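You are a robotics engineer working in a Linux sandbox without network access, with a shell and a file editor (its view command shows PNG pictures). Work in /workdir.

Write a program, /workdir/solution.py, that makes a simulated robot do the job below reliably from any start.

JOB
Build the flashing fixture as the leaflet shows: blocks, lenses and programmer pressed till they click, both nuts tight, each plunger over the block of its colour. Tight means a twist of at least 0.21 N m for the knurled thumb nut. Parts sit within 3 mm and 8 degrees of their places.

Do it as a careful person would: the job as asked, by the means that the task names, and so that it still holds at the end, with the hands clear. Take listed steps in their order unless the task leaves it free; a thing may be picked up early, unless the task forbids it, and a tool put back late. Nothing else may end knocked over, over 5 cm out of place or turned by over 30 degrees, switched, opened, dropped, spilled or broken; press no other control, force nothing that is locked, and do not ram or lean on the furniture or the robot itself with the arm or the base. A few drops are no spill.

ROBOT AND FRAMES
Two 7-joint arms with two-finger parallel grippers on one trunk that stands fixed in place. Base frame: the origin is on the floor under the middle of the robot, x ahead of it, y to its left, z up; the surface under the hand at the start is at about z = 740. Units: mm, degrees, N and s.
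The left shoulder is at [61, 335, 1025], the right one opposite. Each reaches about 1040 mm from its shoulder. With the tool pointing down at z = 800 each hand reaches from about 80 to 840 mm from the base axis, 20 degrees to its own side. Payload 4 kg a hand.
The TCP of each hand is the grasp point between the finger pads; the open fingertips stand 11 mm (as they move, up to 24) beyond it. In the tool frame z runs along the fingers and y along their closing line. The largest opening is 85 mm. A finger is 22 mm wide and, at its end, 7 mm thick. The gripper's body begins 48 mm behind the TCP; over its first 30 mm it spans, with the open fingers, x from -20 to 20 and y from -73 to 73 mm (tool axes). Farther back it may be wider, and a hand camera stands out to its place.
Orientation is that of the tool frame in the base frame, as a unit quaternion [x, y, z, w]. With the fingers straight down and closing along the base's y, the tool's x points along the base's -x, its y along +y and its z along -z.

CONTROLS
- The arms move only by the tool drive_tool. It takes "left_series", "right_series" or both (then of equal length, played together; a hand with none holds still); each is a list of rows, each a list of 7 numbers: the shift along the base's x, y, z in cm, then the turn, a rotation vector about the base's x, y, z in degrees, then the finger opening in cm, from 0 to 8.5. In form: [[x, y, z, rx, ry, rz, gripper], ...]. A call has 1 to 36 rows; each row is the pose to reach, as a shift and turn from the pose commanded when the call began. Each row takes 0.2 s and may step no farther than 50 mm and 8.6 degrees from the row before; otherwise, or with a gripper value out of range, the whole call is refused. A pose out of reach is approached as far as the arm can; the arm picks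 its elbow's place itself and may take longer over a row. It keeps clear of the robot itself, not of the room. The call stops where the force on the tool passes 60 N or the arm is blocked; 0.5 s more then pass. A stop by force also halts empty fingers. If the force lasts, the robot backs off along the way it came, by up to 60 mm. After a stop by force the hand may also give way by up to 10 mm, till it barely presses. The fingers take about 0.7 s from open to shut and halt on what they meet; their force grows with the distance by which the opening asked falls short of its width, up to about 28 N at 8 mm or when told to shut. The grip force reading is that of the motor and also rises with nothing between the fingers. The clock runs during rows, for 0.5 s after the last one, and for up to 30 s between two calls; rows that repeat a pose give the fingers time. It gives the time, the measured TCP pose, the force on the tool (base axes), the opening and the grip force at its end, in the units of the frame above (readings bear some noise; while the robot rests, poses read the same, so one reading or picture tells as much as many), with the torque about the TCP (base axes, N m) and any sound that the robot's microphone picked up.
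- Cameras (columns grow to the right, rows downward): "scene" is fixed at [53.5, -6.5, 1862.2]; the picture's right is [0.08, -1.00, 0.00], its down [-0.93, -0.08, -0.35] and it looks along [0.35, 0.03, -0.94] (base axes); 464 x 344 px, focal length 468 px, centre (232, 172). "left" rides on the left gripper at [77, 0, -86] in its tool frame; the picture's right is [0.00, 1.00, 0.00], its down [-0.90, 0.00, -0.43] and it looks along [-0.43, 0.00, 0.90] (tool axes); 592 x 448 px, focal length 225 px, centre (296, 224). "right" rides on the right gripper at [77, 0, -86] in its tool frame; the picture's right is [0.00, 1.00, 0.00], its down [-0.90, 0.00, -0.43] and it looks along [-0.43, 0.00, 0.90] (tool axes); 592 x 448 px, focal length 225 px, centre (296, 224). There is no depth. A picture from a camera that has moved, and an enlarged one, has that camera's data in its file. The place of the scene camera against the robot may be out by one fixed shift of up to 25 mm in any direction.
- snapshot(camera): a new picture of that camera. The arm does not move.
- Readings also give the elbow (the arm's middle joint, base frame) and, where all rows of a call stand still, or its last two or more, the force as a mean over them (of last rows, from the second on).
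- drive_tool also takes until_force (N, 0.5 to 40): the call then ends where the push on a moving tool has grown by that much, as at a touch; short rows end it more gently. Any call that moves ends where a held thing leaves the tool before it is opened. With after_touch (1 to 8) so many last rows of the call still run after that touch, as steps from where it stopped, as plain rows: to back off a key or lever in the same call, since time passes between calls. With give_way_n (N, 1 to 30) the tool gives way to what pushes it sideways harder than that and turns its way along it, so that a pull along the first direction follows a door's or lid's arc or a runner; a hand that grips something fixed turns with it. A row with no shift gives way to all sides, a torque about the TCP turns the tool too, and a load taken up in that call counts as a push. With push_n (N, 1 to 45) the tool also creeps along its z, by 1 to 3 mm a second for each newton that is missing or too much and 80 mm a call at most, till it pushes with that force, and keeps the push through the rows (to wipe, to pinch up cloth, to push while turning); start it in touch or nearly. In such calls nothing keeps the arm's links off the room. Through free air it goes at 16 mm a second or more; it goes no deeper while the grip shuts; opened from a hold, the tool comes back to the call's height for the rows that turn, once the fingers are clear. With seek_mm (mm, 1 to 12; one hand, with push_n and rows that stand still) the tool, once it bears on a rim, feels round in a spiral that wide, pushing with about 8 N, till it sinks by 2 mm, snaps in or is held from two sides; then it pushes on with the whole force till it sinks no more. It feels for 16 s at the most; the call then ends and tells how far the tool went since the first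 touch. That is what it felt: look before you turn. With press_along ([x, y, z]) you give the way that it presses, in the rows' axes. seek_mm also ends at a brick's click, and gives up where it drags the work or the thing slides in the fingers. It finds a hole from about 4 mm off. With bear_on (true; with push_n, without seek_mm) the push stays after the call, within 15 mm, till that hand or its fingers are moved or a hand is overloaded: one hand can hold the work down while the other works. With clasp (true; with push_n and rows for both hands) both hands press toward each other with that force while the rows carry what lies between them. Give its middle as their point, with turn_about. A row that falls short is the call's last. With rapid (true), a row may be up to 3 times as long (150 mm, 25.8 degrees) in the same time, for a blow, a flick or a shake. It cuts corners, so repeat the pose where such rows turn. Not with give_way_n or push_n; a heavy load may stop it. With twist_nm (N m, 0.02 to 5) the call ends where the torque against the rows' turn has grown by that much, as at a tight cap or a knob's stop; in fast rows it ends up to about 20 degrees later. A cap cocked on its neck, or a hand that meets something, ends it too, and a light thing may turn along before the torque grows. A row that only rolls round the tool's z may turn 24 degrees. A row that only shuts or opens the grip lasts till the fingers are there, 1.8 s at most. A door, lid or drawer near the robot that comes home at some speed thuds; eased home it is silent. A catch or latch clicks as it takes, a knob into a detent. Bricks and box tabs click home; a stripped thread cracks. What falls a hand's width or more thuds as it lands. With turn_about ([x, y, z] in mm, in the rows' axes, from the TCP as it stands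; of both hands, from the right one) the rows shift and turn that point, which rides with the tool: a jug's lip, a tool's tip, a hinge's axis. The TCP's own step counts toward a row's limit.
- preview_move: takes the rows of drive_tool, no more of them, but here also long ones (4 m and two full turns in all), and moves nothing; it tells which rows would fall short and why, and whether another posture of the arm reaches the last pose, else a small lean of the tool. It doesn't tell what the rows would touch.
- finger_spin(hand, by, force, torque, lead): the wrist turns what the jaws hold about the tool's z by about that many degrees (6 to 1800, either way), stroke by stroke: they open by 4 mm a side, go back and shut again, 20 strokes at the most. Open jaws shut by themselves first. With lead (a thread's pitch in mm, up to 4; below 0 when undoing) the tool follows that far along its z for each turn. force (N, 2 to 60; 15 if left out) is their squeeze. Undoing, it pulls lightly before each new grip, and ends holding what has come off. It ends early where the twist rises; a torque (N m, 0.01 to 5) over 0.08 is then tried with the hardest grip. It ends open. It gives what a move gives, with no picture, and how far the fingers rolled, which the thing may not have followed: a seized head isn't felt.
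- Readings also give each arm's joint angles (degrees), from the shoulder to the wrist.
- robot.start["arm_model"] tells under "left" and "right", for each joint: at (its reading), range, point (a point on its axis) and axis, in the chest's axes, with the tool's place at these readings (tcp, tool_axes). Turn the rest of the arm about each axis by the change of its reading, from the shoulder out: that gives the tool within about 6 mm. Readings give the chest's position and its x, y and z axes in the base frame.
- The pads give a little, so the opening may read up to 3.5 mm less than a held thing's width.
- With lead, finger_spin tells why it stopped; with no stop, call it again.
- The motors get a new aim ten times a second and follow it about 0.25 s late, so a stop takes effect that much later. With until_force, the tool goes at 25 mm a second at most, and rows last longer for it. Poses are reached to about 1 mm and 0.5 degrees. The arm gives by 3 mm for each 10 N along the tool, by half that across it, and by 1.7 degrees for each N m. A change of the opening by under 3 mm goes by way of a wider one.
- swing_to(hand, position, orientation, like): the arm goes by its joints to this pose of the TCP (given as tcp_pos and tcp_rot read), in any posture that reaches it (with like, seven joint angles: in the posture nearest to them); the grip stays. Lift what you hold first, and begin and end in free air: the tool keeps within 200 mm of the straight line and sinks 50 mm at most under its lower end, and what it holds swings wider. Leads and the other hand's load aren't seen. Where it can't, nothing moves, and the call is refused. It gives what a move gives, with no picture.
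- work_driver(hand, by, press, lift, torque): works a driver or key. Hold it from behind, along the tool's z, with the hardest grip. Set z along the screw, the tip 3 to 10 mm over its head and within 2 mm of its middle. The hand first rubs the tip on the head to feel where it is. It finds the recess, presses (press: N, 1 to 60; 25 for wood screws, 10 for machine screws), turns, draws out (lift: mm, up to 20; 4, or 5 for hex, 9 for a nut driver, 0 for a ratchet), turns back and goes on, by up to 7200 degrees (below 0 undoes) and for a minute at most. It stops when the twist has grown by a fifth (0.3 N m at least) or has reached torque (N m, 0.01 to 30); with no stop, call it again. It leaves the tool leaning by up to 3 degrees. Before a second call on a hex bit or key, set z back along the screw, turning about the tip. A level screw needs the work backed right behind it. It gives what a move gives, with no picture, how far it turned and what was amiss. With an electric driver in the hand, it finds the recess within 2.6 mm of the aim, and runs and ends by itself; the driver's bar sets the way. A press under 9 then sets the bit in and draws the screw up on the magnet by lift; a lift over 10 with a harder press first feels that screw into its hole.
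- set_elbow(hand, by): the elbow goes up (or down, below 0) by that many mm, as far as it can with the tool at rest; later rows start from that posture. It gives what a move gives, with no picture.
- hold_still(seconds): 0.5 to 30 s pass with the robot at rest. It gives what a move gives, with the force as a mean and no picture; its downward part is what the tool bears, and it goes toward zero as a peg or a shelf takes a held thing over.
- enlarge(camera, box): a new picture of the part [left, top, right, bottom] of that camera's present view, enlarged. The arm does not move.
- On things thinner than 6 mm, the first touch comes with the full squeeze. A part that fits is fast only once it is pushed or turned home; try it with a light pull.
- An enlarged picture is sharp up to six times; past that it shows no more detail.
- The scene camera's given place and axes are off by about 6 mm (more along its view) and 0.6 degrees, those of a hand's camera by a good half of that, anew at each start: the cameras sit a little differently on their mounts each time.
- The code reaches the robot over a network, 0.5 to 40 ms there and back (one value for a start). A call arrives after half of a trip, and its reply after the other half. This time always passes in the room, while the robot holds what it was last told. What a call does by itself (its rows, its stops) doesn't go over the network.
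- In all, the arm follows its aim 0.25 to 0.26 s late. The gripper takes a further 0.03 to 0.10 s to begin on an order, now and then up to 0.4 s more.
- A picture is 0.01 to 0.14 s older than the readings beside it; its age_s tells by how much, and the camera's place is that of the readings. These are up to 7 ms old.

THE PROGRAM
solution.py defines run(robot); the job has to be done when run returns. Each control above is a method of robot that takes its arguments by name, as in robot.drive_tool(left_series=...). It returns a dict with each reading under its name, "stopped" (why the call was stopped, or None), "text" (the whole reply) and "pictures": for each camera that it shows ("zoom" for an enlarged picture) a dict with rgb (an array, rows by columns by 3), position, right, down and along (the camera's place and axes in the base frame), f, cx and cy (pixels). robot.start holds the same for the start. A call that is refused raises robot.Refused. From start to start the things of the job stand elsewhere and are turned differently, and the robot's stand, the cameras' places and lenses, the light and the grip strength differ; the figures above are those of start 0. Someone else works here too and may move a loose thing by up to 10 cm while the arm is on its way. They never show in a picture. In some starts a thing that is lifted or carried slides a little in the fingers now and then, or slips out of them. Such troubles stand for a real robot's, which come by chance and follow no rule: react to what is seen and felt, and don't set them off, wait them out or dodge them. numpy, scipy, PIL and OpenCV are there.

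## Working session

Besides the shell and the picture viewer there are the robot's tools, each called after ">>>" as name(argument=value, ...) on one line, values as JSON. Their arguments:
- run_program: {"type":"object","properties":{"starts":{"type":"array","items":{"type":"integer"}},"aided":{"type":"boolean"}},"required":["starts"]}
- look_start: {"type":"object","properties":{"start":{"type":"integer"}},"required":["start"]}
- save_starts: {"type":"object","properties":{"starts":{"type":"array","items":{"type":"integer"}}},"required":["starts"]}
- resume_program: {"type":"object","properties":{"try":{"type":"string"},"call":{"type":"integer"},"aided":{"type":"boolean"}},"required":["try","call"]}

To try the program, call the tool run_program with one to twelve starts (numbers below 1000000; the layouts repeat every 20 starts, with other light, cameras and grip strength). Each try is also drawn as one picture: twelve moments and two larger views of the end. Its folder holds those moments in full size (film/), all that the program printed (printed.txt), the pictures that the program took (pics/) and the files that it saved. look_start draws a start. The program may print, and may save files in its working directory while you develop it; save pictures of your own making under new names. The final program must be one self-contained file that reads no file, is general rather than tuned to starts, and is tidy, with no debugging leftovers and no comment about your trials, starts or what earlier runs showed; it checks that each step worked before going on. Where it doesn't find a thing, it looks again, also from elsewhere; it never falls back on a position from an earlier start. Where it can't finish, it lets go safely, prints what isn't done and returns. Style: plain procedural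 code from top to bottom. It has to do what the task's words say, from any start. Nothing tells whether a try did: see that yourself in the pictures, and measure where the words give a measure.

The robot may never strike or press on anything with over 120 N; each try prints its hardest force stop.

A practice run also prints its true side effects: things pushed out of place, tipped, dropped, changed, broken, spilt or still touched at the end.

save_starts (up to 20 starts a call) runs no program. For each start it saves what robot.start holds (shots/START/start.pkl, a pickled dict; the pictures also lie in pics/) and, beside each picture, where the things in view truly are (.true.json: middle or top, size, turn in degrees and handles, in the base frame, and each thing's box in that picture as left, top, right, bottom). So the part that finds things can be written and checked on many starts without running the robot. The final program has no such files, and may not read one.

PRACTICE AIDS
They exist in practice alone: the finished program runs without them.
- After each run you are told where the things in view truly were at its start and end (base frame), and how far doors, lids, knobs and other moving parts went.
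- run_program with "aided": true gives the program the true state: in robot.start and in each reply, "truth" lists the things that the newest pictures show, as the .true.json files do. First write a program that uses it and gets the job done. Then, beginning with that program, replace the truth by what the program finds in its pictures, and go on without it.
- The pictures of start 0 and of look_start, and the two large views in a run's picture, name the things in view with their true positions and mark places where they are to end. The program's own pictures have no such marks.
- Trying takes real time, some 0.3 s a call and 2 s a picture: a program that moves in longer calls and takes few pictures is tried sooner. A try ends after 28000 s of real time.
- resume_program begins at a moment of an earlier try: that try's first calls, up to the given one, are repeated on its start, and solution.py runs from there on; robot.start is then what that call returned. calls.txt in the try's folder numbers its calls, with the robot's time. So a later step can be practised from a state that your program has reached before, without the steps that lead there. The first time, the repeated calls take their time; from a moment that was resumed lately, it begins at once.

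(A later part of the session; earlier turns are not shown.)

```bash
cd /workdir; cat src/f_work.py
```

```text
# ---------------------------------------------------------------- taking parts

def nearest_twin(thing, pose, like):
    """The twin of a pose that is turned most like another."""
    if pose[:3, 2] @ like[:3, 2] < 0 and thing.get("flips"):
        pose = pose @ shift(z=2 * thing["middle"][2]) @ turn(x=180)
    yaw = heading(pose[:3, :3].T @ like[:3, 0] + np.cross(pose[:3, :3].T @ like[:3, 1], UP))
    return pose @ turn(z=thing["period"] * round(yaw / thing["period"]) if thing["period"] else yaw)


def look_at(hand, thing, pose, margin):
    settle(hand)
    return take_picture(hand, apply(pose, thing["skin"]), margin)


def height_over(hand, pose):
    return measured(hand)[2, 3] - pose[2, 3]


def lower(hand, goal, force, step=5.0):
    """Moves the hand down to the goal till it feels a push. Gives how far above the goal it stays."""
    samples = robot_state[hand]["samples"]
    if "row's line" in str(move(hand, goal, step, until_force=force)["stopped"]):
        robot_state[hand].update(aim=at_height(goal, measured(hand)[2, 3]), samples=min(samples, 1))
    return height_over(hand, goal)


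def rise(hand, height):
    move(hand, shift(z=height) @ aim(hand), 20)


def gripping(hand, width):
    return -4 < reading(hand, "finger_gap") - width < 2.5


def give_up_held(hand):
    """Notes that the hand's thing has fallen, somewhere between where it was taken and here."""
    arm = robot_state[hand]
    here = apply(measured(hand) @ arm["grip"], arm["held"]["middle"])
    lose(arm["held"], [here, (arm["taken"] + here) / 2, arm["taken"]][:1 + 2 * (np.linalg.norm(here - arm["taken"]) > 130)])
    arm.update(held=None, grip=None)
    set_gap(hand, arm["width"] + 7)
    rise(hand, max(0, TABLE + 150 - aim(hand)[2, 3]))


def holding(hand):
    """Whether the fingers still have their thing."""
    if robot_state[hand]["held"] and not gripping(hand, robot_state[hand]["width"]):
        give_up_held(hand)
    return bool(robot_state[hand]["held"])


def pose_below(hand, thing):
    """Where a new picture shows a thing to be that the hand is about to take; None if it is gone."""
    was = thing["pose"]
    picture = look_at(hand, thing, was, 25)
    poses = [grounded(thing, fit(thing, guess, [picture], (4, 4, 0.2, 0.3, 0.3, 10), (2.5, 1.5, 1.0, 0.6))[0])
             for guess in (was, slide(thing, was, picture, 12)[1])]
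    pose = max(poses, key=lambda pose: rating(thing, pose, [picture]))
    log("PICK", name_of(thing), between(was, pose), rating(thing, pose, [picture]), truth_error(thing, pose)) #DEV
    return pose if rating(thing, pose, [picture]) > 0.42 else None


def grasp(hand, thing, start, plan):
    """Shuts the fingers on a thing and sees how it lies between them. True if it lies as it should."""
    set_gap(hand, 0)
    if not gripping(hand, plan["width"]):
        return False
    picture = look_at(hand, thing, start, 9)
    tool = picture["tool"]
    grip = nudged(plan["grip"], between(plan["grip"], inverse(tool) @ start) * (1, 0, 1, 0, 1, 0))
    pose = fit(thing, tool @ grip, [picture], (2, 2, 0.1, 0.1, 0.1, 0.1), (2.5, 1.5, 0.8, 0.5, 0.4))[0]
    borne = support(thing, pose, picture)[0]
    log("GRIP", name_of(thing), between(grip, inverse(tool) @ pose), borne) #DEV
    if borne < 0.42 or apart(pose, tool @ grip) > 3:
        return False
    robot_state[hand].update(held=thing, grip=inverse(tool) @ pose, width=plan["width"], borne=borne, taken=middle_of(thing))
    return True


def take(thing, plan):
    """Grasps a thing as planned and lifts it. True if it is in the hand."""
    hand, failed = plan["hand"], robot_state[plan["hand"]]["failed"]
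    goal = plan["start"] @ inverse(plan["grip"])
    if not travel(hand, shift(z=HOVER) @ goal, plan["gap"]):
        failed.append(goal)
        return False
    was, pose = middle_of(thing), pose_below(hand, thing)
    if pose is None:
        failed.append(goal)
        lose(thing, [was])
        return False
    thing["pose"] = pose
    start = nearest_twin(thing, pose, plan["start"])
    if np.linalg.norm(middle_of(thing) - was) > 4 or np.abs(between(plan["start"], start)[3:]).max() > 8:
        return False
    if lower(hand, start @ inverse(plan["grip"]), 6) < 3 and grasp(hand, thing, start, plan):
        points = cloud(thing)
        thing["pose"] = None
        rise(hand, next((z for z in np.arange(HOVER, 130, 15) if clearance(thing["solids"], shift(z=z) @ start, points) > 5), HOVER))
        return holding(hand)
    failed.append(goal)
    set_gap(hand, plan["gap"])
    rise(hand, HOVER)
    lose(thing, [was])
    return False


def look_in_hand(hand):
    """Checks how the thing lies in the hand, and follows it where it has slid."""
    arm = robot_state[hand]
    thing, grip = arm["held"], arm["grip"]
    picture = look_at(hand, thing, measured(hand) @ grip, 12)
    tool = picture["tool"]
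    pose = fit(thing, tool @ grip, [picture], (0.02, 0.5, 3, 0.1, 0.1, 0.1), (1.5, 0.8, 0.5, 0.4), tool[:3, :3])[0]
    borne = support(thing, pose, picture)[0]
    log("HAND", name_of(thing), between(grip, inverse(tool) @ pose)[:3], borne, truth_error(thing, tool @ grip)) #DEV
    if np.linalg.norm(between(tool @ grip, pose)[:3]) < 1.0 and borne > 0.8 * arm["borne"]:
        return
    results = []
    for guess in (shift(x, 0, z) @ grip for x in (0, -4, 4) for z in range(-9, 10, 3)):
        pose = fit(thing, tool @ guess, [picture], (1, 0.5, 3, 0.1, 2, 0.1), (2.5, 1.5, 0.8, 0.5, 0.4), tool[:3, :3])[0]
        change = between(grip, inverse(tool) @ pose)
        results.append((support(thing, pose, picture)[0] - np.square(change[[0, 2, 4]] / (16, 50, 30)).sum(), change))
    score, change = max(results, key=lambda result: result[0])
    log("SLID", change, score, truth_error(thing, tool @ nudged(grip, change))) #DEV
    if score > max(borne - 0.05, 0.35):
        arm.update(grip=nudged(grip, change), borne=score)


def let_go(hand):
    """Opens the fingers a little, unloaded, and draws the hand up."""
    arm = robot_state[hand]
    arm["held"]["pose"] = measured(hand) @ arm["grip"]
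    arm.update(held=None, grip=None)
    drive(hand, [at_height(aim(hand), measured(hand)[2, 3])] * 3, arm["width"] + 7)
    rise(hand, HOVER)


def set_down(hand, pose):
    """Carries the held thing to a free place and leaves it there in this pose."""
    arm = robot_state[hand]
    thing = arm["held"]
    there = travel(hand, shift(z=30) @ pose @ inverse(arm["grip"]))
    if holding(hand) and there:
        look_in_hand(hand)
        goal = pose @ inverse(arm["grip"])
        if lower(hand, shift(z=7) @ goal, 5) < 2:
            lower(hand, shift(z=-5) @ goal, 3, 1.0)
        if holding(hand) and height_over(hand, goal) < 8:
            let_go(hand)
            thing.update(pose=pose, sure=False)


def put_back(hand, start):
    """Sets the held thing down as it lay when it was taken: on a free spot, or else in its old place."""
    thing, slant = robot_state[hand]["held"], shift(*-start[:3, 3]) @ start
    for pose in [lying(thing, spot, slant, 0) for spot in free_spots(thing)] + [start]:
        goal = pose @ inverse(robot_state[hand]["grip"])
        if effort_of(hand, goal, 30) < np.inf or pose is start:
            set_down(hand, pose)
        if not robot_state[hand]["held"]:
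            return


# ---------------------------------------------------------------- fitting parts

TIGHT = 0.35


def seats():
    """The places of the parts in the leaflet's order.

    Each lies on a host; a part goes depth mm into it, and may slide the last slide mm by itself.
    """
    table = [("block", colour, "base", (x, 0, DECK), 6, 0, "click") for colour, x in SOCKETS.items()]
    table += [("programmer", "orange", "base", (*HEADER, DECK + 0.8), 6.5, 0, "click")]
    table += [("lens", colour, "base", (*LAMPS[colour], DECK + 3), 10, 0, "click") for colour in ("red", "green")]
    table += [("bush", "brass", "base", (x, 0, DECK), 92, 21, "slide") for x in POSTS]
    table += [("plate", "orange", "base", (0, 0, DECK + 16), 76, 0, "slide")]
    table += [("ring", "white", "plate", (x, 0, 1.3), 6.7, 0, "slide") for x in SOCKETS.values()]
    table += [("sleeve", "dark", "base", (x, 0, DECK + 24), 68, 9, "slide") for x in POSTS]
    table += [("bar", "bright", "base", (0, 0, DECK + 64), 28, 0, "slide")]
    table += [("nut", "white", "base", (x, 0, DECK + 74), 18, 0, "screw") for x in POSTS]
    table += [("plunger", colour, "bar", (x, 0, 10), 38, 15, "slide") for colour, x in SOCKETS.items()]
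    return [dict(kind=kind, paint=paint, host=thing_of(host), place=shift(*place), depth=depth, slide=slide, way=way)
            for kind, paint, host, place, depth, slide, way in table]


def move_base(pose):
    """Gives the base a new pose; what is fitted goes along with it."""
    base = thing_of("base")
    for thing in things:
        if thing["fitted"]:
            thing["pose"] = pose @ inverse(base["pose"]) @ thing["pose"]
    base["pose"] = pose


def find_base():
    """Finds the base again after it has been moved."""
    base = thing_of("base")
    found = dict(base, pose=None)
    was, base["pose"] = base["pose"], None
    find_large(found, look_about(was[:3, 3], 280), 0.35)
    base["pose"] = was
    log("BASE", found["pose"] is not None and between(was, found["pose"])) #DEV
    if found["pose"] is not None:
        move_base(nearest_twin(dict(period=180), found["pose"], was))


def look_at_seat(hand, seat):
    """Measures anew where the base and the seat's host stand. False if the base is not where it was."""
    base, host = thing_of("base"), seat["host"]
    picture = take_picture(hand, seat["pose"][:3, 3] + np.outer((0, seat["depth"]), UP), 70 if host is base and seat["place"][0, 3] else 125)
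    pose = fit(base, base["pose"], [picture], (1.5, 1.5, 0.1, 0.03, 0.03, 0.5), (4, 2.5, 1.5, 0.8, 0.5))[0]
    log("HOST", between(base["pose"], pose)[[0, 1, 5]], support(base, pose, picture), truth_error(base, pose)) #DEV
    if support(base, pose, picture)[0] < 0.35:
        return False
    move_base(pose)
    if host is not base:
        pose = fit(host, host["pose"], [picture], (0.4, 0.4, 0.1, 0.03, 0.03, 0.2), (1.0, 0.7, 0.5))[0]
        log("HOST2", between(host["pose"], pose)[[0, 1, 5]], support(host, pose, picture), truth_error(host, pose)) #DEV
        if support(host, pose, picture)[0] > 0.45 and apart(pose, host["pose"]) < 1.2:
            host["pose"] = pose
    seat["pose"] = host["pose"] @ seat["place"]
    return True


def clear_height(hand, pose, lowest):
    """The least height above a pose at which no post hides the held thing from the camera."""
    arm, base = robot_state[hand], thing_of("base")
    for height in np.arange(lowest, lowest + 100, 15):
        local = inverse(base["pose"]) @ shift(z=height) @ pose
        eye = (local @ inverse(arm["grip"]) @ arm["mount"])[:3, 3]
        posts = [rod(16, 0, 120, x) for x in POSTS if abs(x - local[0, 3]) > 20 and arm["held"]["radius"] < 60]
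        if not posts or not hidden_by(posts, eye, apply(local, arm["held"]["skin"])).any():
            break
    return height


def feel_for_hole(hand, goal, force):
    """Feels round for the hole with a part that is caught on its rim. Gives the goal below where the hand ends."""
    reply = drive(hand, [aim(hand)] * 2, push_n=force, seek_mm=3, press_along=[0, 0, -1])
    forget_aim(hand)
    log("SEEK", between(goal, measured(hand)), reading(hand, "force"), reply["stopped"]) #DEV
    return shift(*(measured(hand)[:2, 3] - goal[:2, 3])) @ goal


def slide_in(hand, goal, depth, lowest, enough):
    """Feeds a part in gently, down to the lowest height above its seat. True if it gets low enough."""
    last = np.inf
    for _ in range(6):
        entry = max(depth - 8, lowest)
        if height_over(hand, goal) < entry + 2 or lower(hand, shift(z=entry) @ goal, 7, 1.0) < 2:
            if entry > lowest or height_over(hand, goal) > enough:
                lower(hand, shift(z=lowest) @ goal, 8, 2.5)
        above = height_over(hand, goal)
        log("FEED", above, reading(hand, "force")) #DEV
        if above < enough or not gripping(hand, robot_state[hand]["width"]):
            break
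        if last - above < 1:
            goal = feel_for_hole(hand, goal, 5)
        else:
            goal = shift(*GIVE * (1, 1, 0) * reading(hand, "force")) @ goal
        last = above
    return height_over(hand, goal) < enough


def clicked():
    return "snap" in robot_state["heard"]


def press_in(hand, goal, depth):
    """Presses a part down till it clicks. True if it is at least in its socket."""
    for force in (12, 12, 16):
        lower(hand, shift(z=-2 - force / 3.3) @ at_height(goal, min(goal[2, 3], aim(hand)[2, 3])), force, 1.0)
        log("PRESS", force, height_over(hand, goal), robot_state["heard"]) #DEV
        if not clicked() and height_over(hand, goal) > depth - 2.5 and gripping(hand, robot_state[hand]["width"]):
            goal = feel_for_hole(hand, goal, 10)
        if clicked() or not gripping(hand, robot_state[hand]["width"]):
            break
    return clicked() or height_over(hand, goal) < depth - 2.5


def press_on_top(hand, thing):
    """Presses a part that sits in its socket with the shut fingertips, till it clicks."""
    top = apply(thing["pose"], thing["skin"][:, 2].max() * UP)
    goal = shift(*top) @ shift(*-aim(hand)[:3, 3]) @ aim(hand) @ shift(z=-fingertip_reach(0))
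    move(hand, shift(z=20) @ goal, 20, gap=0)
    if lower(hand, shift(z=8) @ goal, 5) < 2:
        for force in (15, 28):
            if not clicked():
                lower(hand, shift(z=-14) @ goal, force, 1.0)
    log("TOP", height_over(hand, goal), robot_state["heard"]) #DEV
    rise(hand, HOVER)


def spin_tight(hand, goal):
    """Spins a nut that sits on its thread down till it is tight. True if it is."""
    for _ in range(7):
        reply = call("finger_spin", hand=hand, by=1800, lead=1.25, torque=TIGHT)
        forget_aim(hand)
        robot_state[hand]["gap"] = float(reading(hand, "finger_gap"))
        log("SPIN", between(goal, measured(hand)), reply.get("fingers rolled"), reply["stopped"], reply.get("heard")) #DEV
        if reply["stopped"]:
            return "twist" in reply["stopped"]
        move(hand, shift(z=2) @ goal, 5)
    return False


def height_in_seat(hand, thing, seat):
    """How far above its seat a new picture shows a part to be, and its pose there; None and None if it isn't there."""
    picture = look_at(hand, thing, seat["pose"], 15 + seat["slide"])
    poses = [fit(thing, shift(z=z) @ seat["pose"], [picture], (0.4, 0.4, 1.5, 0.3, 0.3, 1))[0]
             for z in np.arange(0, min(seat["depth"] + 3, 30), 3)]
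    scores = [rating(thing, pose, [picture]) for pose in poses]
    pose = poses[np.argmax(np.add(scores, 0.1 * (np.arange(len(poses)) == 0)))]
    log("END", name_of(thing), between(seat["pose"], pose), np.array(scores), truth_error(thing, pose)) #DEV
    return (pose[2, 3] - seat["pose"][2, 3], pose) if max(scores) > 0.3 else (None, None)


def feed_in(plan):
    """Carries the held part to its seat and feeds it in. Gives the tool's pose for the seated part, or None."""
    hand, seat, end = plan["hand"], plan["seat"], plan["end"]
    arm, depth = robot_state[hand], seat["depth"]
    for _ in range(4):
        there = travel(hand, shift(z=clear_height(hand, end, depth + 14)) @ end @ inverse(arm["grip"]))
        if not holding(hand) or not there:
            return None
        look_in_hand(hand)
        found = look_at_seat(hand, seat)
        if not found:
            rise(hand, max(0, TABLE + 200 - aim(hand)[2, 3]))
            find_base()
            seat["pose"] = seat["host"]["pose"] @ seat["place"]
        end = nearest_twin(arm["held"], seat["pose"], end)
        if not found:
            continue
        goal = end @ inverse(arm["grip"])
        move(hand, at_height(goal, aim(hand)[2, 3]), 10)
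        lower(hand, shift(z=depth + 5) @ goal, 6)
        if not holding(hand):
            return None
        log("ENTER", between(shift(z=depth + 5) @ goal, measured(hand))) #DEV
        robot_state["heard"] = ""
        if seat["way"] == "click":
            inside = press_in(hand, goal, depth)
        elif seat["way"] == "screw":
            inside = slide_in(hand, goal, depth, 5, 11.5)
        else:
            inside = slide_in(hand, goal, depth, plan["release"] or -1.5, plan["release"] + min(6, depth - 3))
        log("HOME", inside, between(goal, measured(hand)), reading(hand, "force")) #DEV
        if not holding(hand):
            return None
        if inside:
            return goal
        move(hand, at_height(aim(hand), goal[2, 3] + depth + 14), 10)
    return None


def set_in(thing, plan):
    """Fits the held part to its seat, lets go, and checks it. True if it is fitted."""
    hand, seat = plan["hand"], plan["seat"]
    goal = feed_in(plan)
    if goal is None:
        robot_state[hand]["failed"].append(plan["end"] @ inverse(plan["grip"]))
        return False
    fast = seat["way"] != "screw" or spin_tight(hand, goal)
    let_go(hand)
    height, pose = height_in_seat(hand, thing, seat)
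    if seat["way"] == "click":
        if not clicked() and height is not None and height < seat["depth"] - 1.5:
            thing["pose"] = pose
            press_on_top(hand, thing)
        fitted = clicked()
    else:
        fitted = fast and height is not None and height < 2.5
    if fitted:
        thing.update(pose=seat["pose"] if pose is None else at_height(pose, seat["pose"][2, 3]), fitted=True)
    elif pose is None:
        lose(thing, [seat["pose"][:3, 3]])
    else:
        thing.update(pose=pose, sure=True)
    return fitted


def assemble(seat):
    """Brings a part to its seat. True if it is fitted."""
    for _ in range(12):
        wanted = [thing for thing in loose_parts() if (thing["kind"], thing["paint"]) == (seat["kind"], seat["paint"])]
        for thing in wanted + loose_parts():
            if not thing["sure"] and (thing["places"] or any(thing is other for other in wanted)):
                search(thing)
        wanted = [thing for thing in wanted if thing["pose"] is not None]
        seat["pose"] = seat["host"]["pose"] @ seat["place"]
        plans = [(plan_move(thing, thing["pose"], seat), thing) for thing in wanted]
        if not any(plan for plan, _ in plans):
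            plans = [(plan_relay(thing, seat), thing) for thing in wanted]
        if not any(plan for plan, _ in plans):
            return False
        plan, thing = min((pair for pair in plans if pair[0]), key=lambda pair: pair[0]["cost"])
        log("JOB", name_of(thing), plan["seat"]["way"], plan["hand"], round(plan["cost"], 1), plan["release"], between(turn(), plan["grip"])) #DEV
        if not take(thing, plan):
            continue
        if plan["seat"] is not seat:
            set_down(plan["hand"], plan["end"])
        elif set_in(thing, plan):
            return True
        if holding(plan["hand"]):
            put_back(plan["hand"], plan["start"])
        if holding(plan["hand"]):
            return False
    return False


# ---------------------------------------------------------------- the job

def run(robot):
    connect(robot)
    to_do = seats()
    if survey():
        dump_state(len(to_do)) #DEV
        while to_do and assemble(to_do[0]):
            to_do.pop(0)
            dump_state(len(to_do)) #DEV
    for hand in HANDS:
        travel(hand, park_pose(hand))
    print("Not done: " + ", ".join(map(name_of, to_do)) if to_do else "The fixture is built.")
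```

```bash
cd /workdir; ls runs | tail -20; ls dev; cat dev/lib.py; cat dev/show.sh dev/calls.sh; for d in runs/015_*; do echo $d $(grep DONE $d/log.txt | tail -2 | tr '\n' ' '); done; ls runs/015_start103
```

```text
013_start1
013_start16
013_start19
013_start3
013_start5
013_start6
014_start1
014_start14
014_start16
014_start19
014_start3
014_start5
015_start100
015_start103
015_start104
015_start105
015_start107
015_start110
015_start117
015_start118
all.pkl
all_old.pkl
cal.pkl
cal0.py
cal1.py
cal2.py
calls.sh
dims.py
e1.py
e2.py
e3.py
e4.py
e5.py
e6.py
hooks.py
joints.py
known.py
large.pkl
lib.py
lint.py
m1.py
meas.py
p1.py
p2.py
refine.py
show.sh
src_old1
t_1.py
t_2.py
t_close.py
t_survey.py
v1.py
v2.py
x0.py
import glob, pickle, sys, time, json, os
exec(''.join(open(f).read() for f in sorted(glob.glob('/workdir/src/*.py'))))
np.set_printoptions(precision=2, suppress=True, linewidth=200)
def load_pics(d):
    out=[]
    with open(os.path.join(d,'pics.pkl'),'rb') as f:
        while True:
            try: out.append(pickle.load(f))
            except EOFError: return out
            if out[-1]['rgb'].ndim<3: out[-1]['rgb']=np.ascontiguousarray(cv2.imdecode(out[-1]['rgb'],1)[...,::-1])
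def mont(ims,cols,out,size=None):
    ims=[np.clip(i,0,255).astype(np.uint8) for i in ims]
    ims=[cv2.cvtColor(i,cv2.COLOR_GRAY2RGB) if i.ndim==2 else i for i in ims]
    if size: ims=[cv2.resize(i,size,interpolation=cv2.INTER_AREA) for i in ims]
    h=max(i.shape[0] for i in ims); w=max(i.shape[1] for i in ims)
    rows=-(-len(ims)//cols); M=np.zeros((rows*h,cols*w,3),np.uint8)
    for k,i in enumerate(ims): M[k//cols*h:k//cols*h+i.shape[0],k%cols*w:k%cols*w+i.shape[1]]=i
    cv2.imwrite(out,M[...,::-1])
def overlay(picture,items,up=2,crop=None,colour=(255,0,255)):
    im=cv2.resize(picture['rgb'],None,fx=up,fy=up,interpolation=cv2.INTER_CUBIC)
    allp=[]
    for shape,pose in items:
        _,px,_,_=drawn(shape,pose,picture); allp.append(px)
        for u,v in (px+.5)*up-.5: 
            if 0<=round(v)<im.shape[0] and 0<=round(u)<im.shape[1]: im[round(v),round(u)]=colour
            if up>1 and 0<=round(v)<im.shape[0]-1 and 0<=round(u)<im.shape[1]-1: im[round(v):round(v)+2,round(u):round(u)+2]=colour
    if crop:
        px=np.vstack(allp)
        if len(px):
            c=((px.min(0)+px.max(0))/2*up).astype(int); 
            im=cv2.getRectSubPix(im,(crop,crop),(float(c[0]),float(c[1])))
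    return im
def load(s):
    d=(glob.glob(f'/workdir/runs/01[01]_start{s}'))[0]
    P=load_pics(d); T=pickle.load(open(d+'/truth.pkl','rb'))
    cal=pickle.load(open('/workdir/dev/cal.pkl','rb'))[s]
    for h in HANDS: robot_state[h]=dict(mount=MOUNT@cal[h][1],held=None)
    P=[develop(p) for p in P]
    things[:] = [dict(SHAPES[kind], kind=kind, paint=paint, pose=None, fitted=False) for kind, paint in KIT]
    for h in HANDS: robot_state[h]['grey']=table_grey([p for p in P if p['hand']==h and p['f']<450])
    return P,T,cal
def mosaic(pics,z=744,res=1.5,xr=(170,1050),yr=(-720,760)):
    X,Y=np.meshgrid(np.arange(xr[1],xr[0],-res),np.arange(yr[1],yr[0],-res),indexing='ij')
    pts=np.stack([X,Y,0*X+z],-1); best=np.full(X.shape,1e9); out=np.zeros(X.shape+(3,),np.float32)
    for p in pics:
        px=project(p,pts); ok=(px>2).all(-1)&(px[...,0]<589)&(px[...,1]<430)
        d=np.hypot(X-p['eye'][0,3],Y-p['eye'][1,3]); d[~ok]=1e9
        m=d<best; best[m]=d[m]; out[m]=sample(p['rgb'].astype(np.float32),px)[m]
    return out
def load_run(d):
    P=load_pics(d)
    things[:] = [dict(SHAPES[kind], kind=kind, paint=paint, pose=None, fitted=False) for kind, paint in KIT]
    for p in P:
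        robot_state[p['hand']]=dict(mount=p['mount'],grey=p['grey'],held=None); develop(p)
    return P
def subjects(d):
    P=load_run(d); out={}
    for l in open(d+'/log.txt'):
        if l.startswith('SUBJECT'): _,i,k=l.split(); out.setdefault(int(k),[]).append(P[int(i)-1])
    return out
def restore(p):
    for t,q in zip(things,p['poses']): t['pose']=q
def log(*a): pass
def truth_error(*a): return None
def load_state(d,k=0):
    d=glob.glob('/workdir/runs/'+d)[0]; P=load_pics(d); S=pickle.load(open(f'{d}/state{k}.pkl','rb'))
    things[:] = [dict(SHAPES[kind], kind=kind, paint=paint, **t) for (kind, paint),t in zip(KIT,S['things'])]
    for h in HANDS: robot_state[h]=dict(S['arms'][h],held=None,grip=None)
    shape=(len(np.arange(*PLAN[1],PLAN_STEP)),len(np.arange(*PLAN[0],PLAN_STEP)))
    robot_state['table']=cv2.distanceTransform(np.unpackbits(S['table'])[:shape[0]*shape[1]].reshape(shape),cv2.DIST_L2,5)*PLAN_STEP
    return [develop(p) for p in P]
def known(p): return [(t,t['pose']) for t in things if t['pose'] is not None and len(showing([p],t,t['pose']))]
#!/bin/bash
# usage: show.sh rundir pattern width [from-DONE [to-DONE]]
awk -v a="${4:--1}" -v b="${5:-99}" 'BEGIN{k=-1} k>=a && k<b {print} /^DONE/{k=$2}' $1/log.txt | grep -E "^(${2:-[A-Z]})" | sed -E "s/np.float64//g; s/([0-9]\.[0-9]{2})[0-9]+/\1/g; s/ +/ /g; s/\[ /[/g; s/ yaw [-0-9.]+\/[-0-9.a-zA-Z]+//; s/ tilt 0.[0-9]\/(None|0)//" | cut -c1-${3:-170}
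#!/bin/bash
# usage: calls.sh rundir from to [width]
awk -v a=$2 -v b=$3 '/^  #/{n=substr($1,2)+0} n>=a && n<=b' $1/log.txt | sed -E "s/ \[[0-9]+\] / /; s/'(left|right)_series'/\1/; s/(left|right) hand out of reach, approached as far as the arm can/OUT/; s/\{'by.*0.35\}//; s/, / /g; s/ j\[[^]]*\]//; s/stopped in row/STOP/; s/the force on the tool changed by as much as was asked/force/; s/'until_force'/uf/; s/([0-9]\.[0-9]{2})[0-9]+/\1/g; s/ +/ /g" | cut -c1-${4:-150}
runs/015_start100 DONE 14 call 386 clock 687.4 DONE 15 call 410 clock 724.9
runs/015_start103 DONE 14 call 356 clock 613.8 DONE 15 call 376 clock 642.7
runs/015_start104 DONE 13 call 611 clock 1045.8 DONE 14 call 631 clock 1075.1
runs/015_start105 DONE 14 call 382 clock 654.9 DONE 15 call 402 clock 683.9
runs/015_start107 DONE 15 call 451 clock 727.5 DONE 16 call 478 clock 945.5
runs/015_start110 DONE 15 call 530 clock 870.7 DONE 16 call 555 clock 1084.6
runs/015_start117 DONE 0 call 70 clock 124.1 DONE 1 call 89 clock 174.1
runs/015_start118 DONE 14 call 369 clock 655.5 DONE 15 call 396 clock 700.5
calls.txt
film
film.png
log.txt
pics
pics.pkl
printed.txt
solution.py
state0.pkl
state1.pkl
state10.pkl
state11.pkl
state12.pkl
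state13.pkl
state14.pkl
state15.pkl
state2.pkl
state3.pkl
state4.pkl
state5.pkl
state6.pkl
state7.pkl
state8.pkl
state9.pkl
```

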